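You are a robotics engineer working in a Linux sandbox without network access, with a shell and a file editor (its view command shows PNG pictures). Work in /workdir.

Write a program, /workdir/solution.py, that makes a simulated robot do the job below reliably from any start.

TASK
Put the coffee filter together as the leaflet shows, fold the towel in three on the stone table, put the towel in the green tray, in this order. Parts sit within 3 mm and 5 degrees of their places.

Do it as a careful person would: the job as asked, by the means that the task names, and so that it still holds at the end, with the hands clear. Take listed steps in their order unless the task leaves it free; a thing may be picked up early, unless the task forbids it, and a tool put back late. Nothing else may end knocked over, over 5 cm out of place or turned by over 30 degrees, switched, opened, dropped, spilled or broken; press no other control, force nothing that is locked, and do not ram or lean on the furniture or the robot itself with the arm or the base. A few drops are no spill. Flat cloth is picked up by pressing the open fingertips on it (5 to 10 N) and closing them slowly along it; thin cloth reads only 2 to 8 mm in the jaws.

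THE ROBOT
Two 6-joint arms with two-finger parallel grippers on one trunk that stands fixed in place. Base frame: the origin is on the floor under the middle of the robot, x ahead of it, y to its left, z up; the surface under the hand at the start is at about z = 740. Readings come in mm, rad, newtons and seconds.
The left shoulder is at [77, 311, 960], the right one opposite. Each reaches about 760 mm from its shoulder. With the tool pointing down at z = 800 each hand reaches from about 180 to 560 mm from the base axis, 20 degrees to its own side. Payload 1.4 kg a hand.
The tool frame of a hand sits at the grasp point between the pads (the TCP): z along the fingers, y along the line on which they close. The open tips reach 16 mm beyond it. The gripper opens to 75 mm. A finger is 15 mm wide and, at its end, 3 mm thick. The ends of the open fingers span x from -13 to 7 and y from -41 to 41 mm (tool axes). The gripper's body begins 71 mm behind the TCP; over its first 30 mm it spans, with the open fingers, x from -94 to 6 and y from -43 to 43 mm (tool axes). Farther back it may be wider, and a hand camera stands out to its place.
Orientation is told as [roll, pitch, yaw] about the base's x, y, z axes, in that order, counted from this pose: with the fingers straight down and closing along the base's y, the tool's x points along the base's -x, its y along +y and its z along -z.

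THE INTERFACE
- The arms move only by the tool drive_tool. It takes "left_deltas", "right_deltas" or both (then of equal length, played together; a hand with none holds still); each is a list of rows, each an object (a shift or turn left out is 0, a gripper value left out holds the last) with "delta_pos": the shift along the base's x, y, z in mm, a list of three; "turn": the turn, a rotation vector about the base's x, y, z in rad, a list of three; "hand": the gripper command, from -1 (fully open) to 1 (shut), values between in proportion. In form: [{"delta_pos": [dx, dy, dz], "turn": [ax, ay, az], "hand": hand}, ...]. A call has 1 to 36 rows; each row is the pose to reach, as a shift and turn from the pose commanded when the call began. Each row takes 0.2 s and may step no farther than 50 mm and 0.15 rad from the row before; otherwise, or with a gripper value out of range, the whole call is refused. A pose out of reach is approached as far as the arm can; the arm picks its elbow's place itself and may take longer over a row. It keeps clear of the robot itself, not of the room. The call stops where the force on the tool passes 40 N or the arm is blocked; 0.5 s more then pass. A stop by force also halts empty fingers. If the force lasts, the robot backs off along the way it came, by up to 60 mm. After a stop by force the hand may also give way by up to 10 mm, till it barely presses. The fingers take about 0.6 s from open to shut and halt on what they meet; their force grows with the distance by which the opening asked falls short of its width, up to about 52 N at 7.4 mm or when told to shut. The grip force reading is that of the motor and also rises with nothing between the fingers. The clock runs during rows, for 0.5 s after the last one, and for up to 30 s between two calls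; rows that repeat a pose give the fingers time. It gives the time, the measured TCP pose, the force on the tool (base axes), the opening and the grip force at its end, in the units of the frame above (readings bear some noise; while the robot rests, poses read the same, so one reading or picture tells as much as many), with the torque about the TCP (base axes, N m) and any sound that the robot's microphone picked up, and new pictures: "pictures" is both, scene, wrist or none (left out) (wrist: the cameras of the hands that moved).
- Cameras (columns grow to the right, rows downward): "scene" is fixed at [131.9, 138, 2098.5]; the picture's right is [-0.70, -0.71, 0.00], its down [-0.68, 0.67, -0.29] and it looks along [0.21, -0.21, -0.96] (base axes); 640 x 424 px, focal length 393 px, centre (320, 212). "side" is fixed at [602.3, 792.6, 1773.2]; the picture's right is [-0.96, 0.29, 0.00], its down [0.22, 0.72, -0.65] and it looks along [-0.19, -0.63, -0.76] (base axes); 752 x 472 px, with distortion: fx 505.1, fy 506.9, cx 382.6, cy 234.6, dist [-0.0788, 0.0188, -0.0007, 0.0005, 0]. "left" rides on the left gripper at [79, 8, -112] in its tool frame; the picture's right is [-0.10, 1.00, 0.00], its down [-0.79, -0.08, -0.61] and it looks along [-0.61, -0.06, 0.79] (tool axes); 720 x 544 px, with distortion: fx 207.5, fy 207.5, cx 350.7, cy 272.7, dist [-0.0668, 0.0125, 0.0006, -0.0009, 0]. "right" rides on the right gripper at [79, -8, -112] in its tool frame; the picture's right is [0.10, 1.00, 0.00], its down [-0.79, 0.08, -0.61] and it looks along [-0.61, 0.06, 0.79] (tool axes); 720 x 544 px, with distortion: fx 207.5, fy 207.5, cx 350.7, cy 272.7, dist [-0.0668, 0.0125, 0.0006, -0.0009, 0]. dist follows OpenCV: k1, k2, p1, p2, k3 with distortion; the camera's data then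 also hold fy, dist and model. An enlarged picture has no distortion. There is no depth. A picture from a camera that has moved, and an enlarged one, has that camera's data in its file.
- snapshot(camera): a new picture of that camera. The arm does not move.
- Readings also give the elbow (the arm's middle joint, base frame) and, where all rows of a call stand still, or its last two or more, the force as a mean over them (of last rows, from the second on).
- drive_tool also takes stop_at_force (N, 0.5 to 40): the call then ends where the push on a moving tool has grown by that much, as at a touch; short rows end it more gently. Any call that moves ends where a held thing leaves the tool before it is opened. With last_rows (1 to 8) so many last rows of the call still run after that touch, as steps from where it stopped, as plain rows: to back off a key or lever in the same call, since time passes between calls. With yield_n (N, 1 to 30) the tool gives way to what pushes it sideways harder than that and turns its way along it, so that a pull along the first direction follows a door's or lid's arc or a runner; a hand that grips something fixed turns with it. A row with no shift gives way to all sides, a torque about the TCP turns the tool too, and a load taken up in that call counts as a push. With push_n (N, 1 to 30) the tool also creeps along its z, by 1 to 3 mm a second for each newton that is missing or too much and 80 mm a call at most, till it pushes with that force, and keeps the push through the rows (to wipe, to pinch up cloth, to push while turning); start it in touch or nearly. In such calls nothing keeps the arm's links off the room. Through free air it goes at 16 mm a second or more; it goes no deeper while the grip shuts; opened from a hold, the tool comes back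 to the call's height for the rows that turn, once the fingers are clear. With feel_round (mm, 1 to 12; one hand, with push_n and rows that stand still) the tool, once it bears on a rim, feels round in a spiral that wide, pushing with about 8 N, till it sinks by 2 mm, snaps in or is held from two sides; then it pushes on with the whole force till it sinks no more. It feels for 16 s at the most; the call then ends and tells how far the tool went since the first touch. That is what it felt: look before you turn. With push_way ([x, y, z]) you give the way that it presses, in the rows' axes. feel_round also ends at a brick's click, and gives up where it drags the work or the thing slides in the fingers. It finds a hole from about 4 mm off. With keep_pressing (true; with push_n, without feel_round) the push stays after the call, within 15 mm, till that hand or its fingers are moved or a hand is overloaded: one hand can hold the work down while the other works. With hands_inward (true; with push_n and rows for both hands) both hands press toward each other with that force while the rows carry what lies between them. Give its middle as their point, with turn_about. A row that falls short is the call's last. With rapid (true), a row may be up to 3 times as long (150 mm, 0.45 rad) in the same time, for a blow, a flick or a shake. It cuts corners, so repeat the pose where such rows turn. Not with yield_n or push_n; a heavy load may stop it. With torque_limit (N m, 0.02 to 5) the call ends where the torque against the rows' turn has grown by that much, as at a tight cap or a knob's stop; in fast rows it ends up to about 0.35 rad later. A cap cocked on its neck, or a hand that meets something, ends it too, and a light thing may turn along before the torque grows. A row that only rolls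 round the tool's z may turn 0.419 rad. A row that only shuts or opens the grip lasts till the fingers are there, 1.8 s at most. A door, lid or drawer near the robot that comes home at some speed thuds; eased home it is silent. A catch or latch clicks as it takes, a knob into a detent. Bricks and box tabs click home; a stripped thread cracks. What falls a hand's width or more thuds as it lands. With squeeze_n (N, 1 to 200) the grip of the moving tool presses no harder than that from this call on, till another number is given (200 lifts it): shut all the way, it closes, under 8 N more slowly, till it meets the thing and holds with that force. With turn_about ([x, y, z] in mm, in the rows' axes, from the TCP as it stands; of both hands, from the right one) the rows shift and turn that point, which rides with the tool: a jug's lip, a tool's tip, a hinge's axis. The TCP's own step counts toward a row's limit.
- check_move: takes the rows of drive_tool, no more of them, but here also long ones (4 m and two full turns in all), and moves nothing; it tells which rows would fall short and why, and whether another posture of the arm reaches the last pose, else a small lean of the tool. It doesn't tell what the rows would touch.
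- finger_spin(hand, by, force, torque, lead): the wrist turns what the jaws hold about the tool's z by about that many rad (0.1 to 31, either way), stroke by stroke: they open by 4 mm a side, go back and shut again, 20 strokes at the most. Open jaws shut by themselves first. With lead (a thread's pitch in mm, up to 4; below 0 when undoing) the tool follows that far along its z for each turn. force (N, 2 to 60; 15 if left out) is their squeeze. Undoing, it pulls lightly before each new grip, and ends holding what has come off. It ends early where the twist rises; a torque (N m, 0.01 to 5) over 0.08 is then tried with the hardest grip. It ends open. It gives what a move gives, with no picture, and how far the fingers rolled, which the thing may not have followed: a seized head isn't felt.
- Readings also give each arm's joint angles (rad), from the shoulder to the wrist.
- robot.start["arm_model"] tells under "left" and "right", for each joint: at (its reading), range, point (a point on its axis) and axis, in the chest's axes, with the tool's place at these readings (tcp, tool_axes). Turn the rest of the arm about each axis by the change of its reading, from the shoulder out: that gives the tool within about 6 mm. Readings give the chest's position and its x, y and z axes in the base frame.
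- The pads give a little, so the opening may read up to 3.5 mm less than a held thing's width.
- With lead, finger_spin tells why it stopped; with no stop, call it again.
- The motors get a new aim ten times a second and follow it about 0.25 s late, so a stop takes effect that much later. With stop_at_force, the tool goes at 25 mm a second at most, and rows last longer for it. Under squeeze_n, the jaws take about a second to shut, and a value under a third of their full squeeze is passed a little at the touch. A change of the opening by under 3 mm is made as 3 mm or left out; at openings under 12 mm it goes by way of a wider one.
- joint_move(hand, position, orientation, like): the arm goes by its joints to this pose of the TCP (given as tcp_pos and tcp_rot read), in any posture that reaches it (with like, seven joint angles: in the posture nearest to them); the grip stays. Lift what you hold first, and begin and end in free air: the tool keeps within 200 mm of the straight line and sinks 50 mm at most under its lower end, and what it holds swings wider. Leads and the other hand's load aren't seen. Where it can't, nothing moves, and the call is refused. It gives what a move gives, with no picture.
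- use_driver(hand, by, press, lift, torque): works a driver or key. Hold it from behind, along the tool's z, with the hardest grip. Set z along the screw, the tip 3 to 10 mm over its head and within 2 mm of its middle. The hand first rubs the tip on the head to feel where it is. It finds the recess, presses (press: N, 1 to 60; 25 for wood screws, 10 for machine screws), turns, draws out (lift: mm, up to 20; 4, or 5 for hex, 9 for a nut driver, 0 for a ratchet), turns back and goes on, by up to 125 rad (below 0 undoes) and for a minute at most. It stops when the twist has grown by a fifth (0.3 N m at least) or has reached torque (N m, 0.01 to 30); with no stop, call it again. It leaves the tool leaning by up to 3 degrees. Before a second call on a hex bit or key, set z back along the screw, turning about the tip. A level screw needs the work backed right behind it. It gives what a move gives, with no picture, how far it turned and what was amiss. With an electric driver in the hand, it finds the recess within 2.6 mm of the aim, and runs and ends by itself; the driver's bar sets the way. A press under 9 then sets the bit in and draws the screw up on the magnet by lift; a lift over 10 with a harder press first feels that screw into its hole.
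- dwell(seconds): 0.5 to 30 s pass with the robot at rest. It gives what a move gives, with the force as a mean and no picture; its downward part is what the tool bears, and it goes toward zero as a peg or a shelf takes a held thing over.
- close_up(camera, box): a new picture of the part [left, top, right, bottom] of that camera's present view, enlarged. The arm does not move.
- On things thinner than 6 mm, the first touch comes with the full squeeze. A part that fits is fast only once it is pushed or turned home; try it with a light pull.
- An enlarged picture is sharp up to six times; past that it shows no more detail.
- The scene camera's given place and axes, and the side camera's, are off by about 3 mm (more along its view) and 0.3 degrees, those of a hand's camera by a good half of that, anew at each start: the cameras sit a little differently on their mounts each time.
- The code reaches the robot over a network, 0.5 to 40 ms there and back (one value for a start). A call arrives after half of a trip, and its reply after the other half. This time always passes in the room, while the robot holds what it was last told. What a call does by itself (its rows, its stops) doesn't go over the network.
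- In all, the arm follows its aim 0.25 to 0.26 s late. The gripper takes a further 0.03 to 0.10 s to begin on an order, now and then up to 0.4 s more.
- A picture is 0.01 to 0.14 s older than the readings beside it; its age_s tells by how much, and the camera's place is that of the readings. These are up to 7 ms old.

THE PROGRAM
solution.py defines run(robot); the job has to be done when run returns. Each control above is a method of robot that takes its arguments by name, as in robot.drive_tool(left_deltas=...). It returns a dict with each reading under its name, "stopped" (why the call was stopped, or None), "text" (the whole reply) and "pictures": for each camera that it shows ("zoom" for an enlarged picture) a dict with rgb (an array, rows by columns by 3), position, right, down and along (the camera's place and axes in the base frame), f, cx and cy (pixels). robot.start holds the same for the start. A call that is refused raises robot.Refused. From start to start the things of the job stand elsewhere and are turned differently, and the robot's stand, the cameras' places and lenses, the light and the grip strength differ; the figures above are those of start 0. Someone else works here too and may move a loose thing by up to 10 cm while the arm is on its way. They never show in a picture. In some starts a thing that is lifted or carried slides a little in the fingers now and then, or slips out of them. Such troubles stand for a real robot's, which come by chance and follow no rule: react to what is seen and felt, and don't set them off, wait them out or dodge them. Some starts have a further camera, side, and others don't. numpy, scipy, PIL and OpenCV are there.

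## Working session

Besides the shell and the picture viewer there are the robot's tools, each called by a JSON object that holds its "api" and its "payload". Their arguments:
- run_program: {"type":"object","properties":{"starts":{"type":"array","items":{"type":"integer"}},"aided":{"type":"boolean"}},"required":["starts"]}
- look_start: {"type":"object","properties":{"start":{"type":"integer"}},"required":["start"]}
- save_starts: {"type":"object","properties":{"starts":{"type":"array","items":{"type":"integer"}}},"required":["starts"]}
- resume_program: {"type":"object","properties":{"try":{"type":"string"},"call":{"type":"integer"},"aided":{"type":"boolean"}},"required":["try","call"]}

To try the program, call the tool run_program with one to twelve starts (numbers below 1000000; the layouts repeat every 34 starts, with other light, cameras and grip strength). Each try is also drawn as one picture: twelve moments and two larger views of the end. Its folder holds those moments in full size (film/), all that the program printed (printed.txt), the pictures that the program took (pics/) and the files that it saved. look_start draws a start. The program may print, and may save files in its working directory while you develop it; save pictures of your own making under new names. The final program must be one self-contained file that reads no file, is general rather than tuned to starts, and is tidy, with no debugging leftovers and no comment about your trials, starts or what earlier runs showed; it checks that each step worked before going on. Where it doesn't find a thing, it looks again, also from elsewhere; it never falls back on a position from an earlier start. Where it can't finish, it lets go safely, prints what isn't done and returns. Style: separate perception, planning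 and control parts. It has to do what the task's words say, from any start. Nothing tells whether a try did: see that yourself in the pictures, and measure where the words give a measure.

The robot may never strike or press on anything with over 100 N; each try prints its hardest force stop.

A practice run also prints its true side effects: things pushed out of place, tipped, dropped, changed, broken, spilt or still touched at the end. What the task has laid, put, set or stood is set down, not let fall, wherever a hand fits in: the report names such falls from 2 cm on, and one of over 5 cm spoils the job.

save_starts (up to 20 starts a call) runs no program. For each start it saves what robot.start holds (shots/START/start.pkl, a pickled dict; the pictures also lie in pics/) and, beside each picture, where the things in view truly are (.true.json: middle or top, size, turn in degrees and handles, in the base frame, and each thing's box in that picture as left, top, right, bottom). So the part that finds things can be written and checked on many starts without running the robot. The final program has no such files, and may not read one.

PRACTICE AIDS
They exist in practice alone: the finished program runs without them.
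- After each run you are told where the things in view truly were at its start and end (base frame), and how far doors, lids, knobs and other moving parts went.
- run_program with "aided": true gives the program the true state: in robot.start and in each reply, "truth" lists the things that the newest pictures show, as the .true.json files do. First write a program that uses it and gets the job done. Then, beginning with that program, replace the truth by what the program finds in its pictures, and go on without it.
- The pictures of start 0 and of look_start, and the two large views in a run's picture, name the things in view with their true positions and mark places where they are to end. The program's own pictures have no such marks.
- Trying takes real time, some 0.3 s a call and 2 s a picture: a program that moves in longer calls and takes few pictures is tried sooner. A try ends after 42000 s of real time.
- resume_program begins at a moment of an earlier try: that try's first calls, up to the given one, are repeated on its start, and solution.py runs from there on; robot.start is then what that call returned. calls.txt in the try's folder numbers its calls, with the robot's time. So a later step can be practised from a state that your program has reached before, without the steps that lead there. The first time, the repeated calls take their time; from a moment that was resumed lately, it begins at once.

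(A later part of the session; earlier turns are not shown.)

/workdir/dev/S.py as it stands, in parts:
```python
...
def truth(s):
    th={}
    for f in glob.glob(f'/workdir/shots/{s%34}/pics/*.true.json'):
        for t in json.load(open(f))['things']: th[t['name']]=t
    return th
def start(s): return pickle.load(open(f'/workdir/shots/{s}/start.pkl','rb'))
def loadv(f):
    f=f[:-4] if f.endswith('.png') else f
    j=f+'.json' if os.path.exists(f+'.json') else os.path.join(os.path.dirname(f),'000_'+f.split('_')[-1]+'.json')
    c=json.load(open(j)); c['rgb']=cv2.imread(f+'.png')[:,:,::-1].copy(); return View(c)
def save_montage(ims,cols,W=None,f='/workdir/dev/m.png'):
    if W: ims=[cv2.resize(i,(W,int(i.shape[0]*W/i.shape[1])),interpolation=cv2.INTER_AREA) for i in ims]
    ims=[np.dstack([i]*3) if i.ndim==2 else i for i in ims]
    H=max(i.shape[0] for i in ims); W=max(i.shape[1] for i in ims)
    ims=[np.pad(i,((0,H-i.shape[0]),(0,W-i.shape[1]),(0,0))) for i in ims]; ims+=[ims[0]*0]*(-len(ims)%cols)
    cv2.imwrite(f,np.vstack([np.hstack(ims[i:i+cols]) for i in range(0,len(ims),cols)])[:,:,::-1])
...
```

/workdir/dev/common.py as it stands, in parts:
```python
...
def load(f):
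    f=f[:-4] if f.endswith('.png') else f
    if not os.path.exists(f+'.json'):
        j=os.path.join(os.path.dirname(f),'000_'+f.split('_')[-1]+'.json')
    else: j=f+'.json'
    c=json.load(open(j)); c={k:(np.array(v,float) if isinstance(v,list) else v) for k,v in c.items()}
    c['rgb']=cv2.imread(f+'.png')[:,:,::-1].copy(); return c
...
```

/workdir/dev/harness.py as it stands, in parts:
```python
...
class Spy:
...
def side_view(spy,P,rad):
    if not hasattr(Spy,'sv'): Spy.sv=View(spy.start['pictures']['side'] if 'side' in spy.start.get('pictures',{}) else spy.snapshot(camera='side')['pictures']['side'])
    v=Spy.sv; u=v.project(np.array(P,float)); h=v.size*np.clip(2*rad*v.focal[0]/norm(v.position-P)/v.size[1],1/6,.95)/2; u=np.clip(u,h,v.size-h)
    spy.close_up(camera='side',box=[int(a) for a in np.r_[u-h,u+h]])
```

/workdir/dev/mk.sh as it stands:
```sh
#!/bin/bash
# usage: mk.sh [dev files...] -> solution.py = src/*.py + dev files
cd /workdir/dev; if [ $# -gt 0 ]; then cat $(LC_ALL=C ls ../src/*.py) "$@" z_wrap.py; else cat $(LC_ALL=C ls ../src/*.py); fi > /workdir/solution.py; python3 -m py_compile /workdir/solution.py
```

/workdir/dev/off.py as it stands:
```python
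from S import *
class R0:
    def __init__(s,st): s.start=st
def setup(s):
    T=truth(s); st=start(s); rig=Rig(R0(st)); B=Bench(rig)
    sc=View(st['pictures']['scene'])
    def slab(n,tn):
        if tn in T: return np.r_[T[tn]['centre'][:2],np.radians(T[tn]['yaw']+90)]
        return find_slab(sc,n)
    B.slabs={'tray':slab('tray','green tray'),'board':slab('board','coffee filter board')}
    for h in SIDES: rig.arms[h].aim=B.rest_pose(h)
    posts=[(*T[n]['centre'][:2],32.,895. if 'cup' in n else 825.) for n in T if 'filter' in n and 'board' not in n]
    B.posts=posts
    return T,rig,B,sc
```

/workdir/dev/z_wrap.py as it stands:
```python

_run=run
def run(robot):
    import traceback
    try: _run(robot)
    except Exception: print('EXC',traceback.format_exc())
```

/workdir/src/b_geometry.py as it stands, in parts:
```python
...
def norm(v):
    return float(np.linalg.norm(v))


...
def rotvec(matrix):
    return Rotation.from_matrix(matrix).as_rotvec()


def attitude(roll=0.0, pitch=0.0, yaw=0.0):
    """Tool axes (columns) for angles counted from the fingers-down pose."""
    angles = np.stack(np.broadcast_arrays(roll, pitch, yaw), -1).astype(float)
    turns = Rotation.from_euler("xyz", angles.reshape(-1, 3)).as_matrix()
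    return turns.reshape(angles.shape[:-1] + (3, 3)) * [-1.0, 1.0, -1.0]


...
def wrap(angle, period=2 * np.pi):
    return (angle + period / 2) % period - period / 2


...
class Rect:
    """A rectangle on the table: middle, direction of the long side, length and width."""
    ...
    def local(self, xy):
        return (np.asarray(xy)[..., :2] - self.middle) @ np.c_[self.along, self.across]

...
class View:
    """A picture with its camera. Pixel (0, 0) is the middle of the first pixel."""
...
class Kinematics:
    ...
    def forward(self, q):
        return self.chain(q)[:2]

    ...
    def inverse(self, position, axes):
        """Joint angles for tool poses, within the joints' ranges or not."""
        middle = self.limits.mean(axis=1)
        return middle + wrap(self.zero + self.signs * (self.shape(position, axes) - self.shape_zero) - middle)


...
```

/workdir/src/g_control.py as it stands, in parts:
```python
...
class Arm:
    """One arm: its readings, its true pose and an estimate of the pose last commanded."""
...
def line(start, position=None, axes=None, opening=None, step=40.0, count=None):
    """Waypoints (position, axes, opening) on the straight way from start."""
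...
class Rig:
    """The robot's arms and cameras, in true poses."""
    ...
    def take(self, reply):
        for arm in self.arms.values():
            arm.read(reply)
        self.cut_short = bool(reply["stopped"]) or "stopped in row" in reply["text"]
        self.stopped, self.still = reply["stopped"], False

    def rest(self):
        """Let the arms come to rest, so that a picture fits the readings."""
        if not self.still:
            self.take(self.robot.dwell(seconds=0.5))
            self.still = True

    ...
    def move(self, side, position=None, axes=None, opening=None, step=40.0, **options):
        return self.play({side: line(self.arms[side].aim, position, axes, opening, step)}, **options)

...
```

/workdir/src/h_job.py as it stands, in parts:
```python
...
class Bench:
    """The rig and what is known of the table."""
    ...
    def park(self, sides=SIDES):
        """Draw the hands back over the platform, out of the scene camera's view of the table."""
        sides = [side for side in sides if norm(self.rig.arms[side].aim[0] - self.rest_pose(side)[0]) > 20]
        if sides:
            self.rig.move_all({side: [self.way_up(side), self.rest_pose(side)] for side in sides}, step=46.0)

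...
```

View /workdir/dev/m.png

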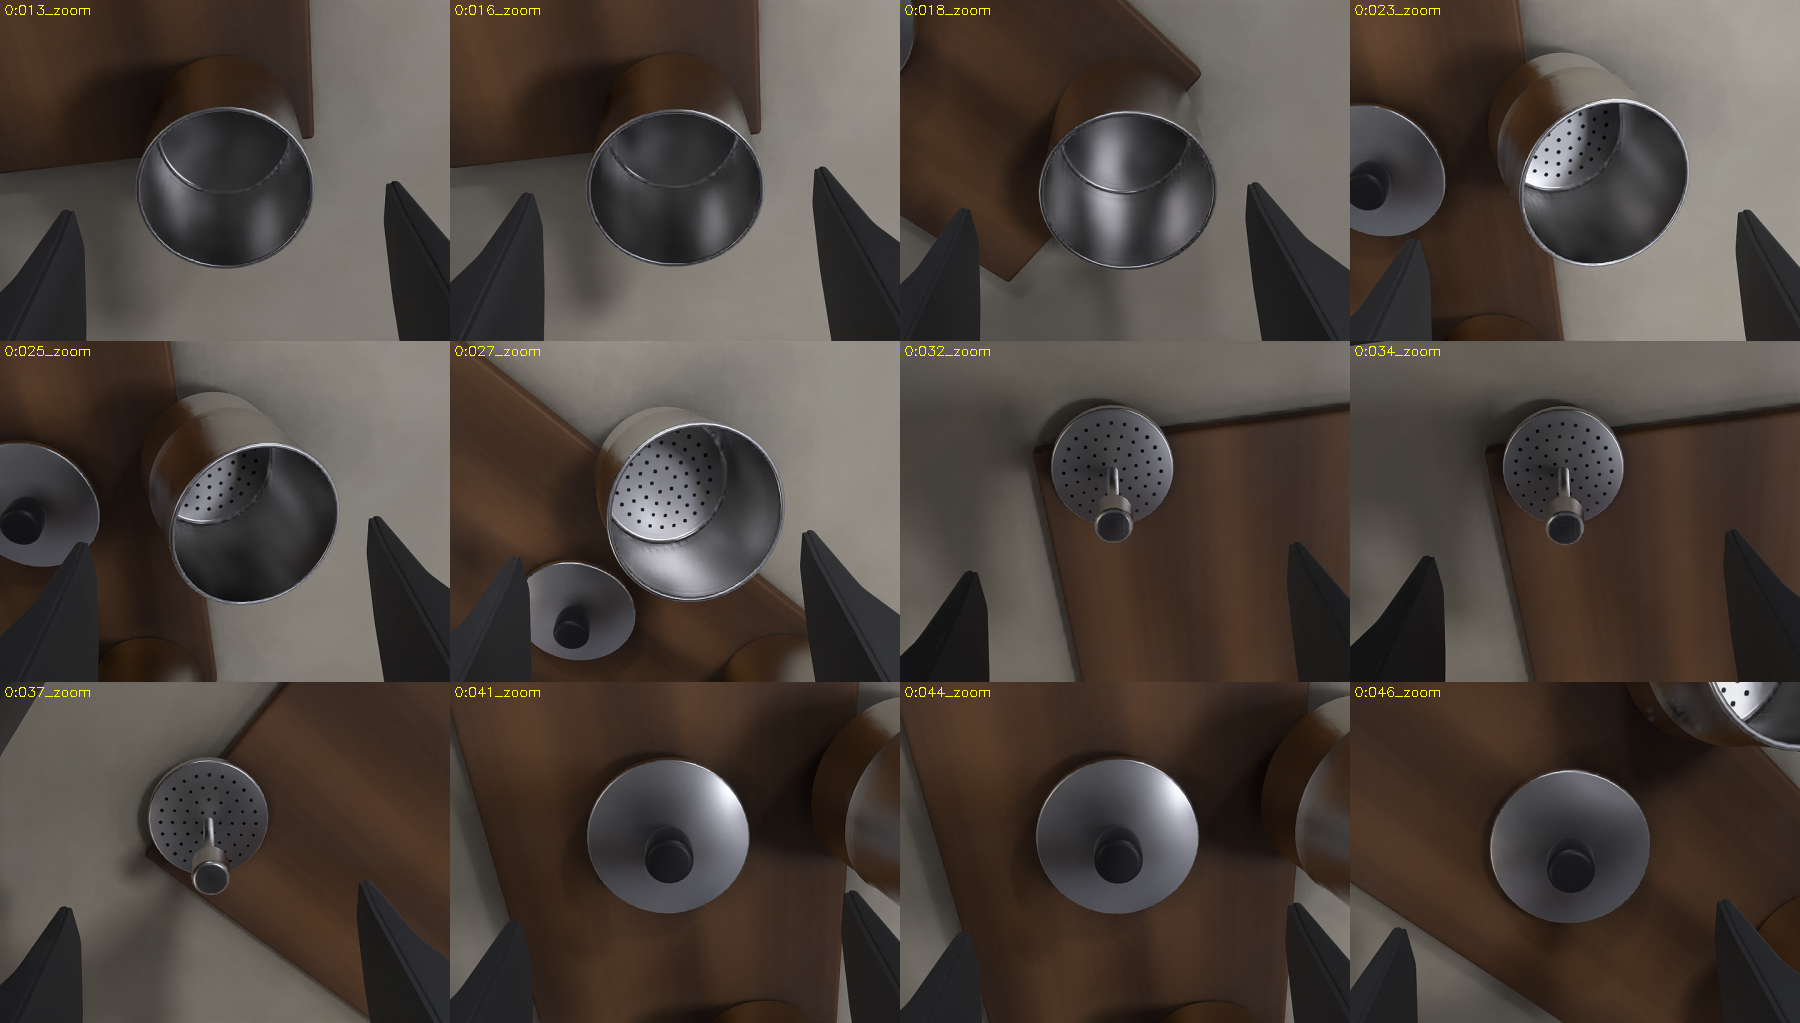

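```bash
cd /workdir/dev; cat > t7.py <<'E'
from off import *
N=['plain filter cup','pierced filter chamber','filter plunger','filter lid']
for s in range(34):
    T=truth(s); b=T.get('coffee filter board')
    if not b: print(s,'noboard',[(T[n]['centre'],T[n]['tilt']) for n in N if n in T]); continue
    R=Rect(b['centre'][:2],wrap(np.radians(b['yaw']+90),np.pi),300,130); out=[]
    P=np.array([T[n]['centre'][:2] for n in N if n in T])
    for n in N:
        if n not in T: out.append('   -   '); continue
        t=T[n]; c=np.array(t['centre']); l=R.local(c)
        out.append('(%4d %3d)t%2d L%3d R%3d'%(l[0],l[1],t['tilt'],norm(c[:2]-[60,300]),norm(c[:2]-[60,-300])))
    d=np.linalg.norm(P[:,None]-P,axis=2)+np.eye(len(P))*999
    print('%2d'%s,np.array(b['centre'][:2],int),'%3d'%np.degrees(R.angle),' | '.join(out),'dmin %d'%d.min(),{tuple(T[n]['size']) for n in N if n in T}=={(56,56,58),(56,55,68),(46,46,50),(56,56,26)})
E
python3 t7.py; cd ..; ls runs/006_*/pics | grep zoom.png | head -20; ls -d runs/006_*
```

```text
 0 [372 206]   0 ( 141  30)t 0 L457 R701 | (  25  81)t15 L337 R676 | (-140 -37)t 0 L216 R499 | (  35   0)t 0 L359 R613 dmin 81 True
 1 [352 235]   0 ( 122  50)t 0 L414 R716 | ( -35   0)t 0 L265 R593 | (-114 -54)t 0 L214 R512 | (  76 -71)t19 L392 R592 dmin 95 True
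 2 [407 251]   1 ( 161  25)t14 L508 R770 | ( -35   0)t 0 L315 R632 | (-134  38)t 0 L212 R624 | (  60 -49)t 0 L419 R647 dmin 106 True
 3 [402 267]  -3 ( 127  -1)t 0 L470 R729 | (-127 -87)t12 L238 R529 | (-129  46)t 0 L215 R656 | (  24 -60)t 0 L375 R621 dmin 118 True
 4 [431 298]   3 ( 144 -29)t 0 L517 R773 | (-115 -52)t 0 L264 R598 | (-135  32)t 0 L235 R665 | (  35   0)t 0 L406 R724 dmin 86 True
 5 [406 174]   5 ( 118  36)t 0 L466 R696 | (  -4 -81)t15 L407 R525 | ( -69  61)t 0 L279 R593 | ( 140 -75)t15 L527 R644 dmin 114 True
 6 [453 300]   4 (  69 -57)t 0 L469 R718 | (  39  39)t 0 L432 R772 | ( -94  74)t19 L301 R729 | (-117 -48)t 0 L284 R610 dmin 101 True
 7 [406 384]   6 ( 120 -56)t 0 L473 R797 | ( -39 -81)t15 L317 R676 | (-110  51)t 0 L260 R757 | (  78  36)t 0 L438 R841 dmin 101 True
 8 [436 256]  10 ( 159   8)t15 L532 R795 | (-104  62)t 0 L262 R653 | (-106 -51)t 0 L301 R561 | (  48 -70)t20 L448 R659 dmin 113 True
 9 [433 249]   4 ( 124  40)t 0 L494 R775 | ( -35   0)t 0 L342 R643 | (-164 -35)t15 L232 R544 | (-137  74)t16 L231 R656 dmin 113 True
10 [379 208]  -2 ( 131  16)t 0 L458 R688 | ( -85   5)t 0 L248 R566 | ( 132 -74)t19 L480 R621 | (  35   0)t 0 L366 R618 dmin 91 True
11 [385 204]   1 ( 148 -54)t 0 L496 R654 | (  -1  60)t 0 L324 R649 | (-163  42)t15 L170 R567 | ( 136  26)t 0 L465 R704 dmin 82 True
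12 [375 320] -12 ( 135 -28)t 0 L443 R716 | ( -34   0)t 0 L282 R687 | (-143  18)t 0 L191 R691 | ( 103  76)t15 L438 R799 dmin 109 True
13 [425 373]   1 ( 164 -47)t13 L530 R821 | (  70 -47)t 0 L436 R763 | (-137  36)t 0 L250 R742 | (-108 -75)t16 L258 R649 dmin 94 True
14 [ 426 -105] -45 (-118 -28)t 0 L430 R368 | ( 131  52)t 0 L677 R515 | (-134  62)t 0 L412 R459 | (  34   0)t 0 L580 R426 dmin 91 True
15 [438 290]  -6 ( 116 -48)t 0 L493 R718 | ( -65   0)t 0 L313 R674 | (-148  -6)t 0 L230 R644 | (  34   0)t 0 L412 R715 dmin 83 True
16 [428 210]   3 ( 159 -31)t16 L540 R719 | ( 161  57)t20 L526 R780 | (-130  76)t16 L234 R625 | (-105 -70)t19 L313 R509 dmin 89 True
17 [374 164]   2 ( 158  -5)t16 L492 R662 | ( -35   0)t 0 L310 R540 | (-160 -60)t19 L255 R427 | (  35   0)t 0 L374 R581 dmin 70 True
18 [385 307]  -4 ( 137   3)t 0 L462 R758 | (  70 -83)t14 L398 R649 | (-115  39)t 0 L219 R687 | ( -28 -41)t 0 L295 R639 dmin 107 True
19 [349 266]   0 (-102 -79)t13 L218 R521 | (  -5  30)t 0 L284 R660 | ( -92  63)t 0 L199 R659 | (  73  79)t14 L364 R739 dmin 92 True
20 [403 258]   6 (  67  37)t 0 L405 R726 | ( -53  79)t17 L281 R689 | (-110 -27)t 0 L251 R568 | ( -18 -59)t 0 L347 R597 dmin 97 True
21 [432 350]  -3 (  73   1)t 0 L447 R786 | ( -50 -57)t 0 L319 R675 | (-131  73)t19 L277 R770 | (-160 -63)t15 L208 R630 dmin 111 True
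22 [430 260]   0 ( 119 -33)t 0 L494 R718 | (  11 -26)t 0 L386 R655 | (-130  76)t17 L242 R679 | (-152 -77)t15 L247 R529 dmin 108 True
23 [400 316] -10 ( 166 -57)t12 L498 R724 | ( -75  38)t 0 L280 R720 | (-130 -38)t 0 L205 R635 | (  35   0)t 0 L375 R716 dmin 94 True
24 [371 308]   4 ( 144  -6)t 0 L456 R763 | (-106 -37)t 0 L210 R599 | ( -16 -77)t17 L308 R609 | (  35   0)t 0 L346 R702 dmin 93 True
25 [397 234]  10 ( 130  49)t 0 L457 R758 | (-114  78)t17 L211 R628 | ( -76  -6)t 0 L276 R577 | (  11 -43)t 0 L371 R608 dmin 93 True
26 [433 269]   4 (  32 -78)t13 L424 R641 | (-138 -78)t21 L267 R537 | (-163  57)t16 L206 R648 | (  35   0)t 0 L409 R701 dmin 78 True
27 [430 267]  21 ( 136 -10)t 0 L501 R786 | ( -23  79)t16 L320 R708 | (-121 -17)t 0 L278 R571 | (  35   0)t 0 L403 R706 dmin 99 True
28 [407 350]   6 ( 114 -78)t13 L470 R751 | ( -35   0)t 0 L315 R717 | (-123  45)t 0 L233 R714 | (  86  52)t 0 L440 R830 dmin 99 True
29 [382 217]  -3 ( -66 -79)t13 L297 R507 | (-163 -38)t19 L193 R511 | (-111  55)t 0 L215 R616 | (  35   0)t 0 L366 R626 dmin 104 True
30 [424 317]  -6 ( 142  77)t15 L520 R850 | ( -35   0)t 0 L329 R702 | (  -1 -76)t17 L357 R645 | (  34   0)t 0 L398 R730 dmin 69 True
31 [423 267]   7 ( 139 -79)t13 L520 R721 | ( -35   0)t 0 L330 R650 | (-119  80)t15 L234 R671 | ( 135  31)t 0 L493 R789 dmin 110 True
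32 noboard [([718.0, -186.0, 775.0], 15), ([506.0, -131.0, 782.0], 0), ([444.0, -28.0, 770.0], 15), ([596.0, -161.0, 761.0], 0)]
33 [375 383]   3 ( 141   5)t 0 L465 R832 | ( -50  49)t 0 L292 R775 | (-108 -50)t 0 L210 R660 | (  35   0)t 0 L360 R769 dmin 98 True
003_zoom.png
012_zoom.png
018_zoom.png
028_zoom.png
039_zoom.png
040_zoom.png
003_zoom.png
011_zoom.png
017_zoom.png
026_zoom.png
037_zoom.png
038_zoom.png
003_zoom.png
012_zoom.png
018_zoom.png
027_zoom.png
038_zoom.png
039_zoom.png
003_zoom.png
012_zoom.png
runs/006_start10
runs/006_start23
runs/006_start27
runs/006_start4
```

```bash
cd /workdir; python3 - <<'E'
import cv2,numpy as np
a=cv2.imread('runs/005_start0/pics/018_zoom.png')[70:450,190:530]; b=cv2.imread('runs/005_start0/pics/025_zoom.png')[60:440,210:550]
c=cv2.imread('runs/005_start0/pics/032_zoom.png')[50:430,170:510]; d=cv2.imread('runs/005_start0/pics/046_zoom.png')[70:450,180:520]
cv2.imwrite('dev/m.png',cv2.resize(np.vstack([np.hstack([a,b]),np.hstack([c,d])]),None,fx=2,fy=2,interpolation=cv2.INTER_CUBIC))
E
cat runs/005_start0/pics/018_zoom.json; ls runs/003_start10/pics/*zoom.png runs/006_start4/pics/*zoom.png
```

```text
{"position": [455.9, 295.3, 956.7], "right": [0.7664, 0.6422, -0.0139], "down": [0.5166, -0.6033, 0.6076], "along": [0.3818, -0.4729, -0.7941], "f": 890.8, "cx": 324.2, "cy": 440.7, "age_s": 0.052}runs/003_start10/pics/001_zoom.png
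runs/003_start10/pics/002_zoom.png
runs/003_start10/pics/003_zoom.png
runs/003_start10/pics/004_zoom.png
runs/006_start4/pics/003_zoom.png
runs/006_start4/pics/012_zoom.png
runs/006_start4/pics/018_zoom.png
runs/006_start4/pics/027_zoom.png
runs/006_start4/pics/039_zoom.png
runs/006_start4/pics/040_zoom.png
```

View /workdir/dev/m.png

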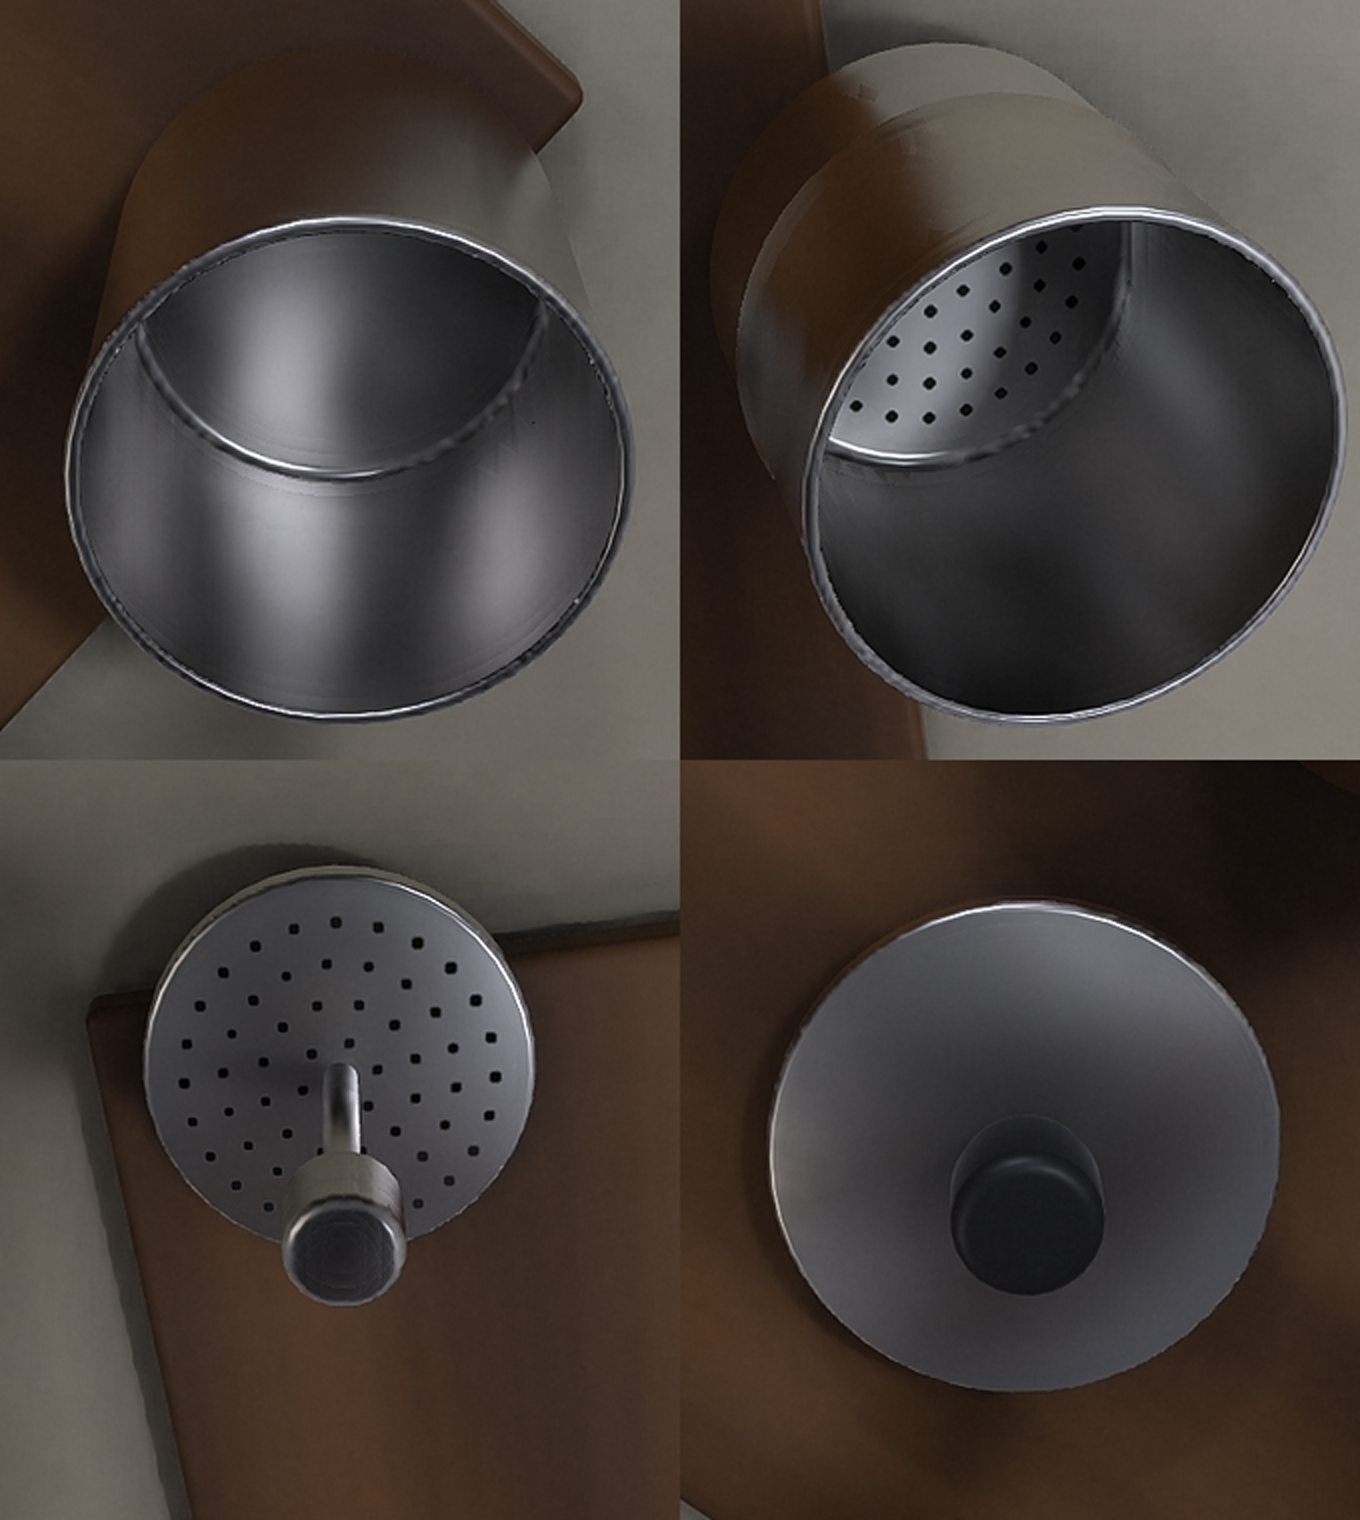

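```bash
cd /workdir/dev; python3 - <<'E'
from S import *
fs=['005_start0/pics/018','005_start0/pics/025','005_start0/pics/032','005_start1/pics/014','005_start1/pics/025','003_start10/pics/003','006_start4/pics/003','006_start23/pics/003']
ims=[];ims2=[]
for f in fs:
    v=loadv('../runs/'+f+'_zoom.png'); rgb=cv2.GaussianBlur(v.rgb.astype(np.float32),(0,0),1.0)+6
    b=np.log(rgb[...,2]/rgb[...,0]); ims.append(v.rgb); ims2.append(np.clip(128+b*500,0,255).astype(np.uint8))
save_montage(ims[:4]+ims2[:4]+ims[4:]+ims2[4:],4,440)
E
```

```text
(no output)
```

View /workdir/dev/m.png

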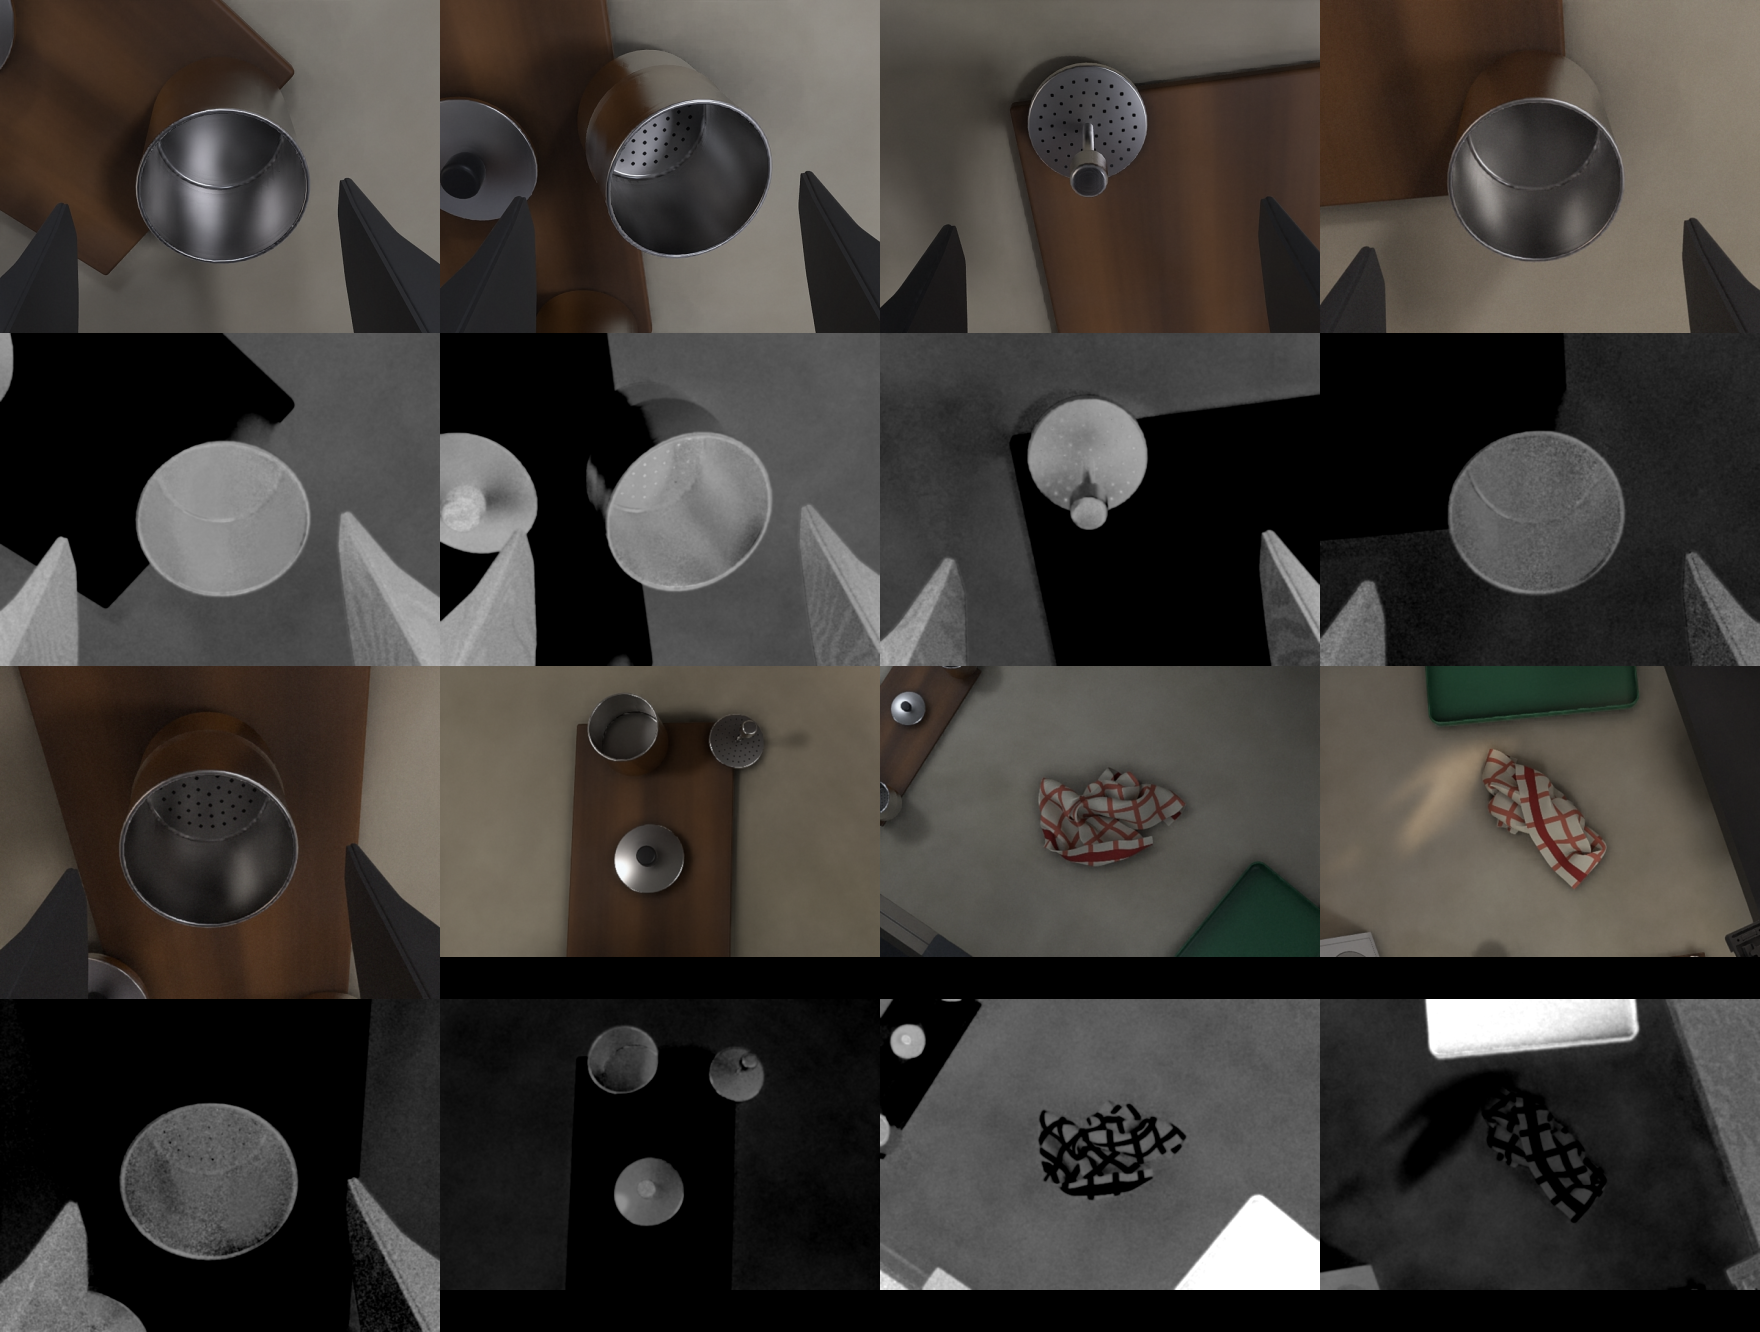

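```bash
cd /workdir/dev; cat > e12.py <<'E'
def run(robot):
    spy=Spy(robot); rig=Rig(spy); B=Bench(rig); B.park(); h='left'; arm=rig.arms[h]; K=arm.kinematics; out=[]
    sv=View(spy.start['pictures']['side']) if 'side' in spy.start['pictures'] else None
    for P,tilt in (((400,280,920),0.1),((540,250,930),0.5)):
        P=np.array(P,float); rig.move(h,P,attitude(0,-tilt,0.0)); rig.rest()
        if sv is not None and tilt<0.2:
            side_view(spy,P+[0,0,50],110); side_view(spy,P,50)
        cmd=arm.joints+arm.lead
        def step(d,rows=1):
            nonlocal cmd
            p0,r0=K.forward(cmd); R=[]
            for x in np.atleast_2d(d):
                p,r=K.forward(cmd+x); R.append({'delta_pos':(p-p0).tolist(),'turn':rotvec(r@r0.T).tolist()})
            cmd=cmd+np.atleast_2d(d)[-1]; rig.take(spy.drive_tool(left_deltas=R)); a=K.inverse(*arm.read_pose); rig.rest(); out.append((cmd,a,K.inverse(*arm.read_pose),arm.joints,arm.force))
        F=Arm.FRICTION
        step(4*F)
        for sgn,n in ((1,4),(-1,14),(1,14)):
            for i in range(n): step(sgn*0.3*F)
        for k in range(3):
            step(np.outer([2,2,-1.7,-1.7,1.4,1.4,-1.1,-1.1,0.8,0.8,0],F)*(-1)**k)
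        arm.unsure=True; arm.aim=arm.pose
    pickle.dump(out,open('hyst.pkl','wb'))
E
./mk.sh harness.py e12.py
```

```text
(no output)
```

{"api": "run_program", "payload": {"starts": [0,1,4], "aided": true}}

```text
start 0: the program ran to its end; ended at 149 s after 151 calls; force stops 0; side effects: none; picture: runs/018_start0/film.png
truly, at the start (base frame, mm): plain filter cup middle [513.0, 236.0, 777.0], turned -84.0 degrees; pierced filter chamber middle [397.0, 287.0, 779.0], turned 83.0 degrees; filter plunger middle [232.0, 169.0, 773.0], turned 129.0 degrees; filter lid middle [407.0, 206.0, 761.0], turned 90.0 degrees; towel middle [470.0, -72.0, 768.0], its own corners [[510.0, -87.0, 741.0], [473.0, -181.0, 741.0], [502.0, -144.0, 776.0], [420.0, -24.0, 743.0]], 16% lying open; stone table top [545.0, -100.0, 740.0], turned -90.0 degrees; towel tray top [346.0, -455.0, 744.0], turned -83.0 degrees; coffee filter board middle [372.0, 206.0, 744.0], turned -90.0 degrees; green tray middle [346.0, -455.0, 751.0], turned -83.0 degrees
truly, at the end (base frame, mm): plain filter cup middle [513.0, 236.0, 777.0], turned -84.0 degrees; pierced filter chamber middle [397.0, 287.0, 779.0], turned 83.0 degrees; filter plunger middle [232.0, 169.0, 773.0], turned 129.0 degrees; filter lid middle [407.0, 206.0, 761.0], turned 90.0 degrees; towel middle [470.0, -72.0, 768.0], its own corners [[510.0, -87.0, 741.0], [473.0, -181.0, 741.0], [502.0, -144.0, 776.0], [420.0, -24.0, 743.0]], 16% lying open; stone table top [545.0, -100.0, 740.0], turned -90.0 degrees; towel tray top [346.0, -455.0, 744.0], turned -83.0 degrees; coffee filter board middle [372.0, 206.0, 744.0], turned -90.0 degrees; coffee filter leaflet middle [811.0, 78.0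, 873.0], turned -87.0 degrees; green tray middle [346.0, -455.0, 751.0], turned -83.0 degrees; snack board middle [580.0, 385.0, 504.0], turned -90.0 degrees

start 1: the program ran to its end; ended at 146 s after 151 calls; force stops 0; side effects: none; picture: runs/018_start1/film.png
truly, at the start (base frame, mm): plain filter cup middle [474.0, 285.0, 777.0], turned 165.0 degrees; pierced filter chamber middle [317.0, 235.0, 782.0], turned 90.0 degrees; filter plunger middle [238.0, 181.0, 773.0], turned -36.0 degrees; filter lid middle [428.0, 164.0, 760.0], turned -167.0 degrees; towel middle [431.0, -143.0, 763.0], its own corners [[503.0, -146.0, 741.0], [474.0, -235.0, 741.0], [437.0, -254.0, 765.0], [358.0, -108.0, 741.0]], 23% lying open; stone table top [545.0, -100.0, 740.0], turned -90.0 degrees; towel tray top [370.0, -391.0, 744.0], turned -110.0 degrees; green tray middle [370.0, -391.0, 751.0], turned -110.0 degrees; coffee filter board middle [352.0, 235.0, 744.0], turned -90.0 degrees
truly, at the end (base frame, mm): plain filter cup middle [474.0, 285.0, 777.0], turned 165.0 degrees; pierced filter chamber middle [317.0, 235.0, 782.0], turned 90.0 degrees; filter plunger middle [238.0, 181.0, 773.0], turned -36.0 degrees; filter lid middle [428.0, 164.0, 760.0], turned -167.0 degrees; towel middle [431.0, -143.0, 763.0], its own corners [[503.0, -146.0, 741.0], [474.0, -235.0, 741.0], [437.0, -254.0, 765.0], [358.0, -108.0, 741.0]], 23% lying open; stone table top [545.0, -100.0, 740.0], turned -90.0 degrees; towel tray top [370.0, -391.0, 744.0], turned -110.0 degrees; coffee filter board middle [352.0, 235.0, 744.0], turned -90.0 degrees; coffee filter leaflet middle [818.0, 206.0, 873.0], turned -83.0 degrees; green tray middle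 [370.0, -391.0, 751.0], turned -110.0 degrees

start 4: the program ran to its end; ended at 147 s after 151 calls; force stops 0; side effects: none; picture: runs/018_start4/film.png
truly, at the start (base frame, mm): plain filter cup middle [577.0, 276.0, 777.0], turned -28.0 degrees; pierced filter chamber middle [318.0, 240.0, 782.0], turned -114.0 degrees; filter plunger middle [294.0, 323.0, 773.0], turned -167.0 degrees; filter lid middle [466.0, 300.0, 761.0], turned 93.0 degrees; towel middle [499.0, -58.0, 761.0], its own corners [[565.0, -69.0, 741.0], [538.0, -157.0, 741.0], [508.0, -147.0, 765.0], [416.0, 2.0, 741.0]], 23% lying open; stone table top [595.0, -50.0, 740.0], turned -90.0 degrees; towel tray top [393.0, -372.0, 744.0], turned -97.0 degrees; coffee filter board middle [431.0, 298.0, 744.0], turned -87.0 degrees; green tray middle [393.0, -372.0, 751.0], turned -97.0 degrees
truly, at the end (base frame, mm): plain filter cup middle [577.0, 276.0, 777.0], turned -28.0 degrees; pierced filter chamber middle [318.0, 240.0, 782.0], turned -114.0 degrees; filter plunger middle [294.0, 323.0, 773.0], turned -167.0 degrees; filter lid middle [466.0, 300.0, 761.0], turned 93.0 degrees; towel middle [499.0, -58.0, 761.0], its own corners [[565.0, -69.0, 741.0], [538.0, -157.0, 741.0], [508.0, -147.0, 765.0], [416.0, 2.0, 741.0]], 23% lying open; stone table top [595.0, -50.0, 740.0], turned -90.0 degrees; towel tray top [393.0, -372.0, 744.0], turned -97.0 degrees; coffee filter board middle [431.0, 298.0, 744.0], turned -87.0 degrees; green tray middle [393.0, -372.0, 751.0], turned -97.0 degrees; coffee filter leaflet middle [886.0, 158.0, 873.0], turned -88.0 degrees
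```

```bash
cd /workdir/dev; grep -h EXC -A8 ../runs/018_*/log.txt | head; python3 - <<'E'
from S import *
ims=[]
for s in (0,1,4):
    o=pickle.load(open(f'../runs/018_start{s}/hyst.pkl','rb')); n=len(o)//2
    for part in (o[:n],o[n:]):
        C=np.array([a[0] for a in part]); A=np.array([a[1] for a in part]); B=np.array([a[2] for a in part])
        for j in range(6):
            im=np.full((200,260,3),255,np.uint8); F=Arm.FRICTION[j]; c0=C[4,j]
            P=lambda c,q:(int(220+(c-c0)/F*42),int(30-(q-B[4,j])/F*42))
            cv2.line(im,P(c0-5*F,B[4,j]-5*F),P(c0+F,B[4,j]+F),(200,200,200))
            for i in range(1,len(C)):
                if i<len(C)-3: cv2.line(im,P(C[i-1,j],B[i-1,j]),P(C[i,j],B[i,j]),(0,0,200)); cv2.circle(im,P(C[i,j],A[i,j]),1,(200,0,0))
                else: cv2.circle(im,P(C[i,j],B[i,j]),3,(0,160,0),-1)
            cv2.putText(im,'s%d j%d'%(s,j+1),(4,14),0,.5,(0,0,0)); ims.append(im)
save_montage(ims,6)
E
ls ../runs/018_*/pics/*zoom.png
```

```text
../runs/018_start0/pics/004_zoom.png
../runs/018_start0/pics/006_zoom.png
../runs/018_start1/pics/004_zoom.png
../runs/018_start1/pics/005_zoom.png
../runs/018_start4/pics/005_zoom.png
../runs/018_start4/pics/006_zoom.png
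```

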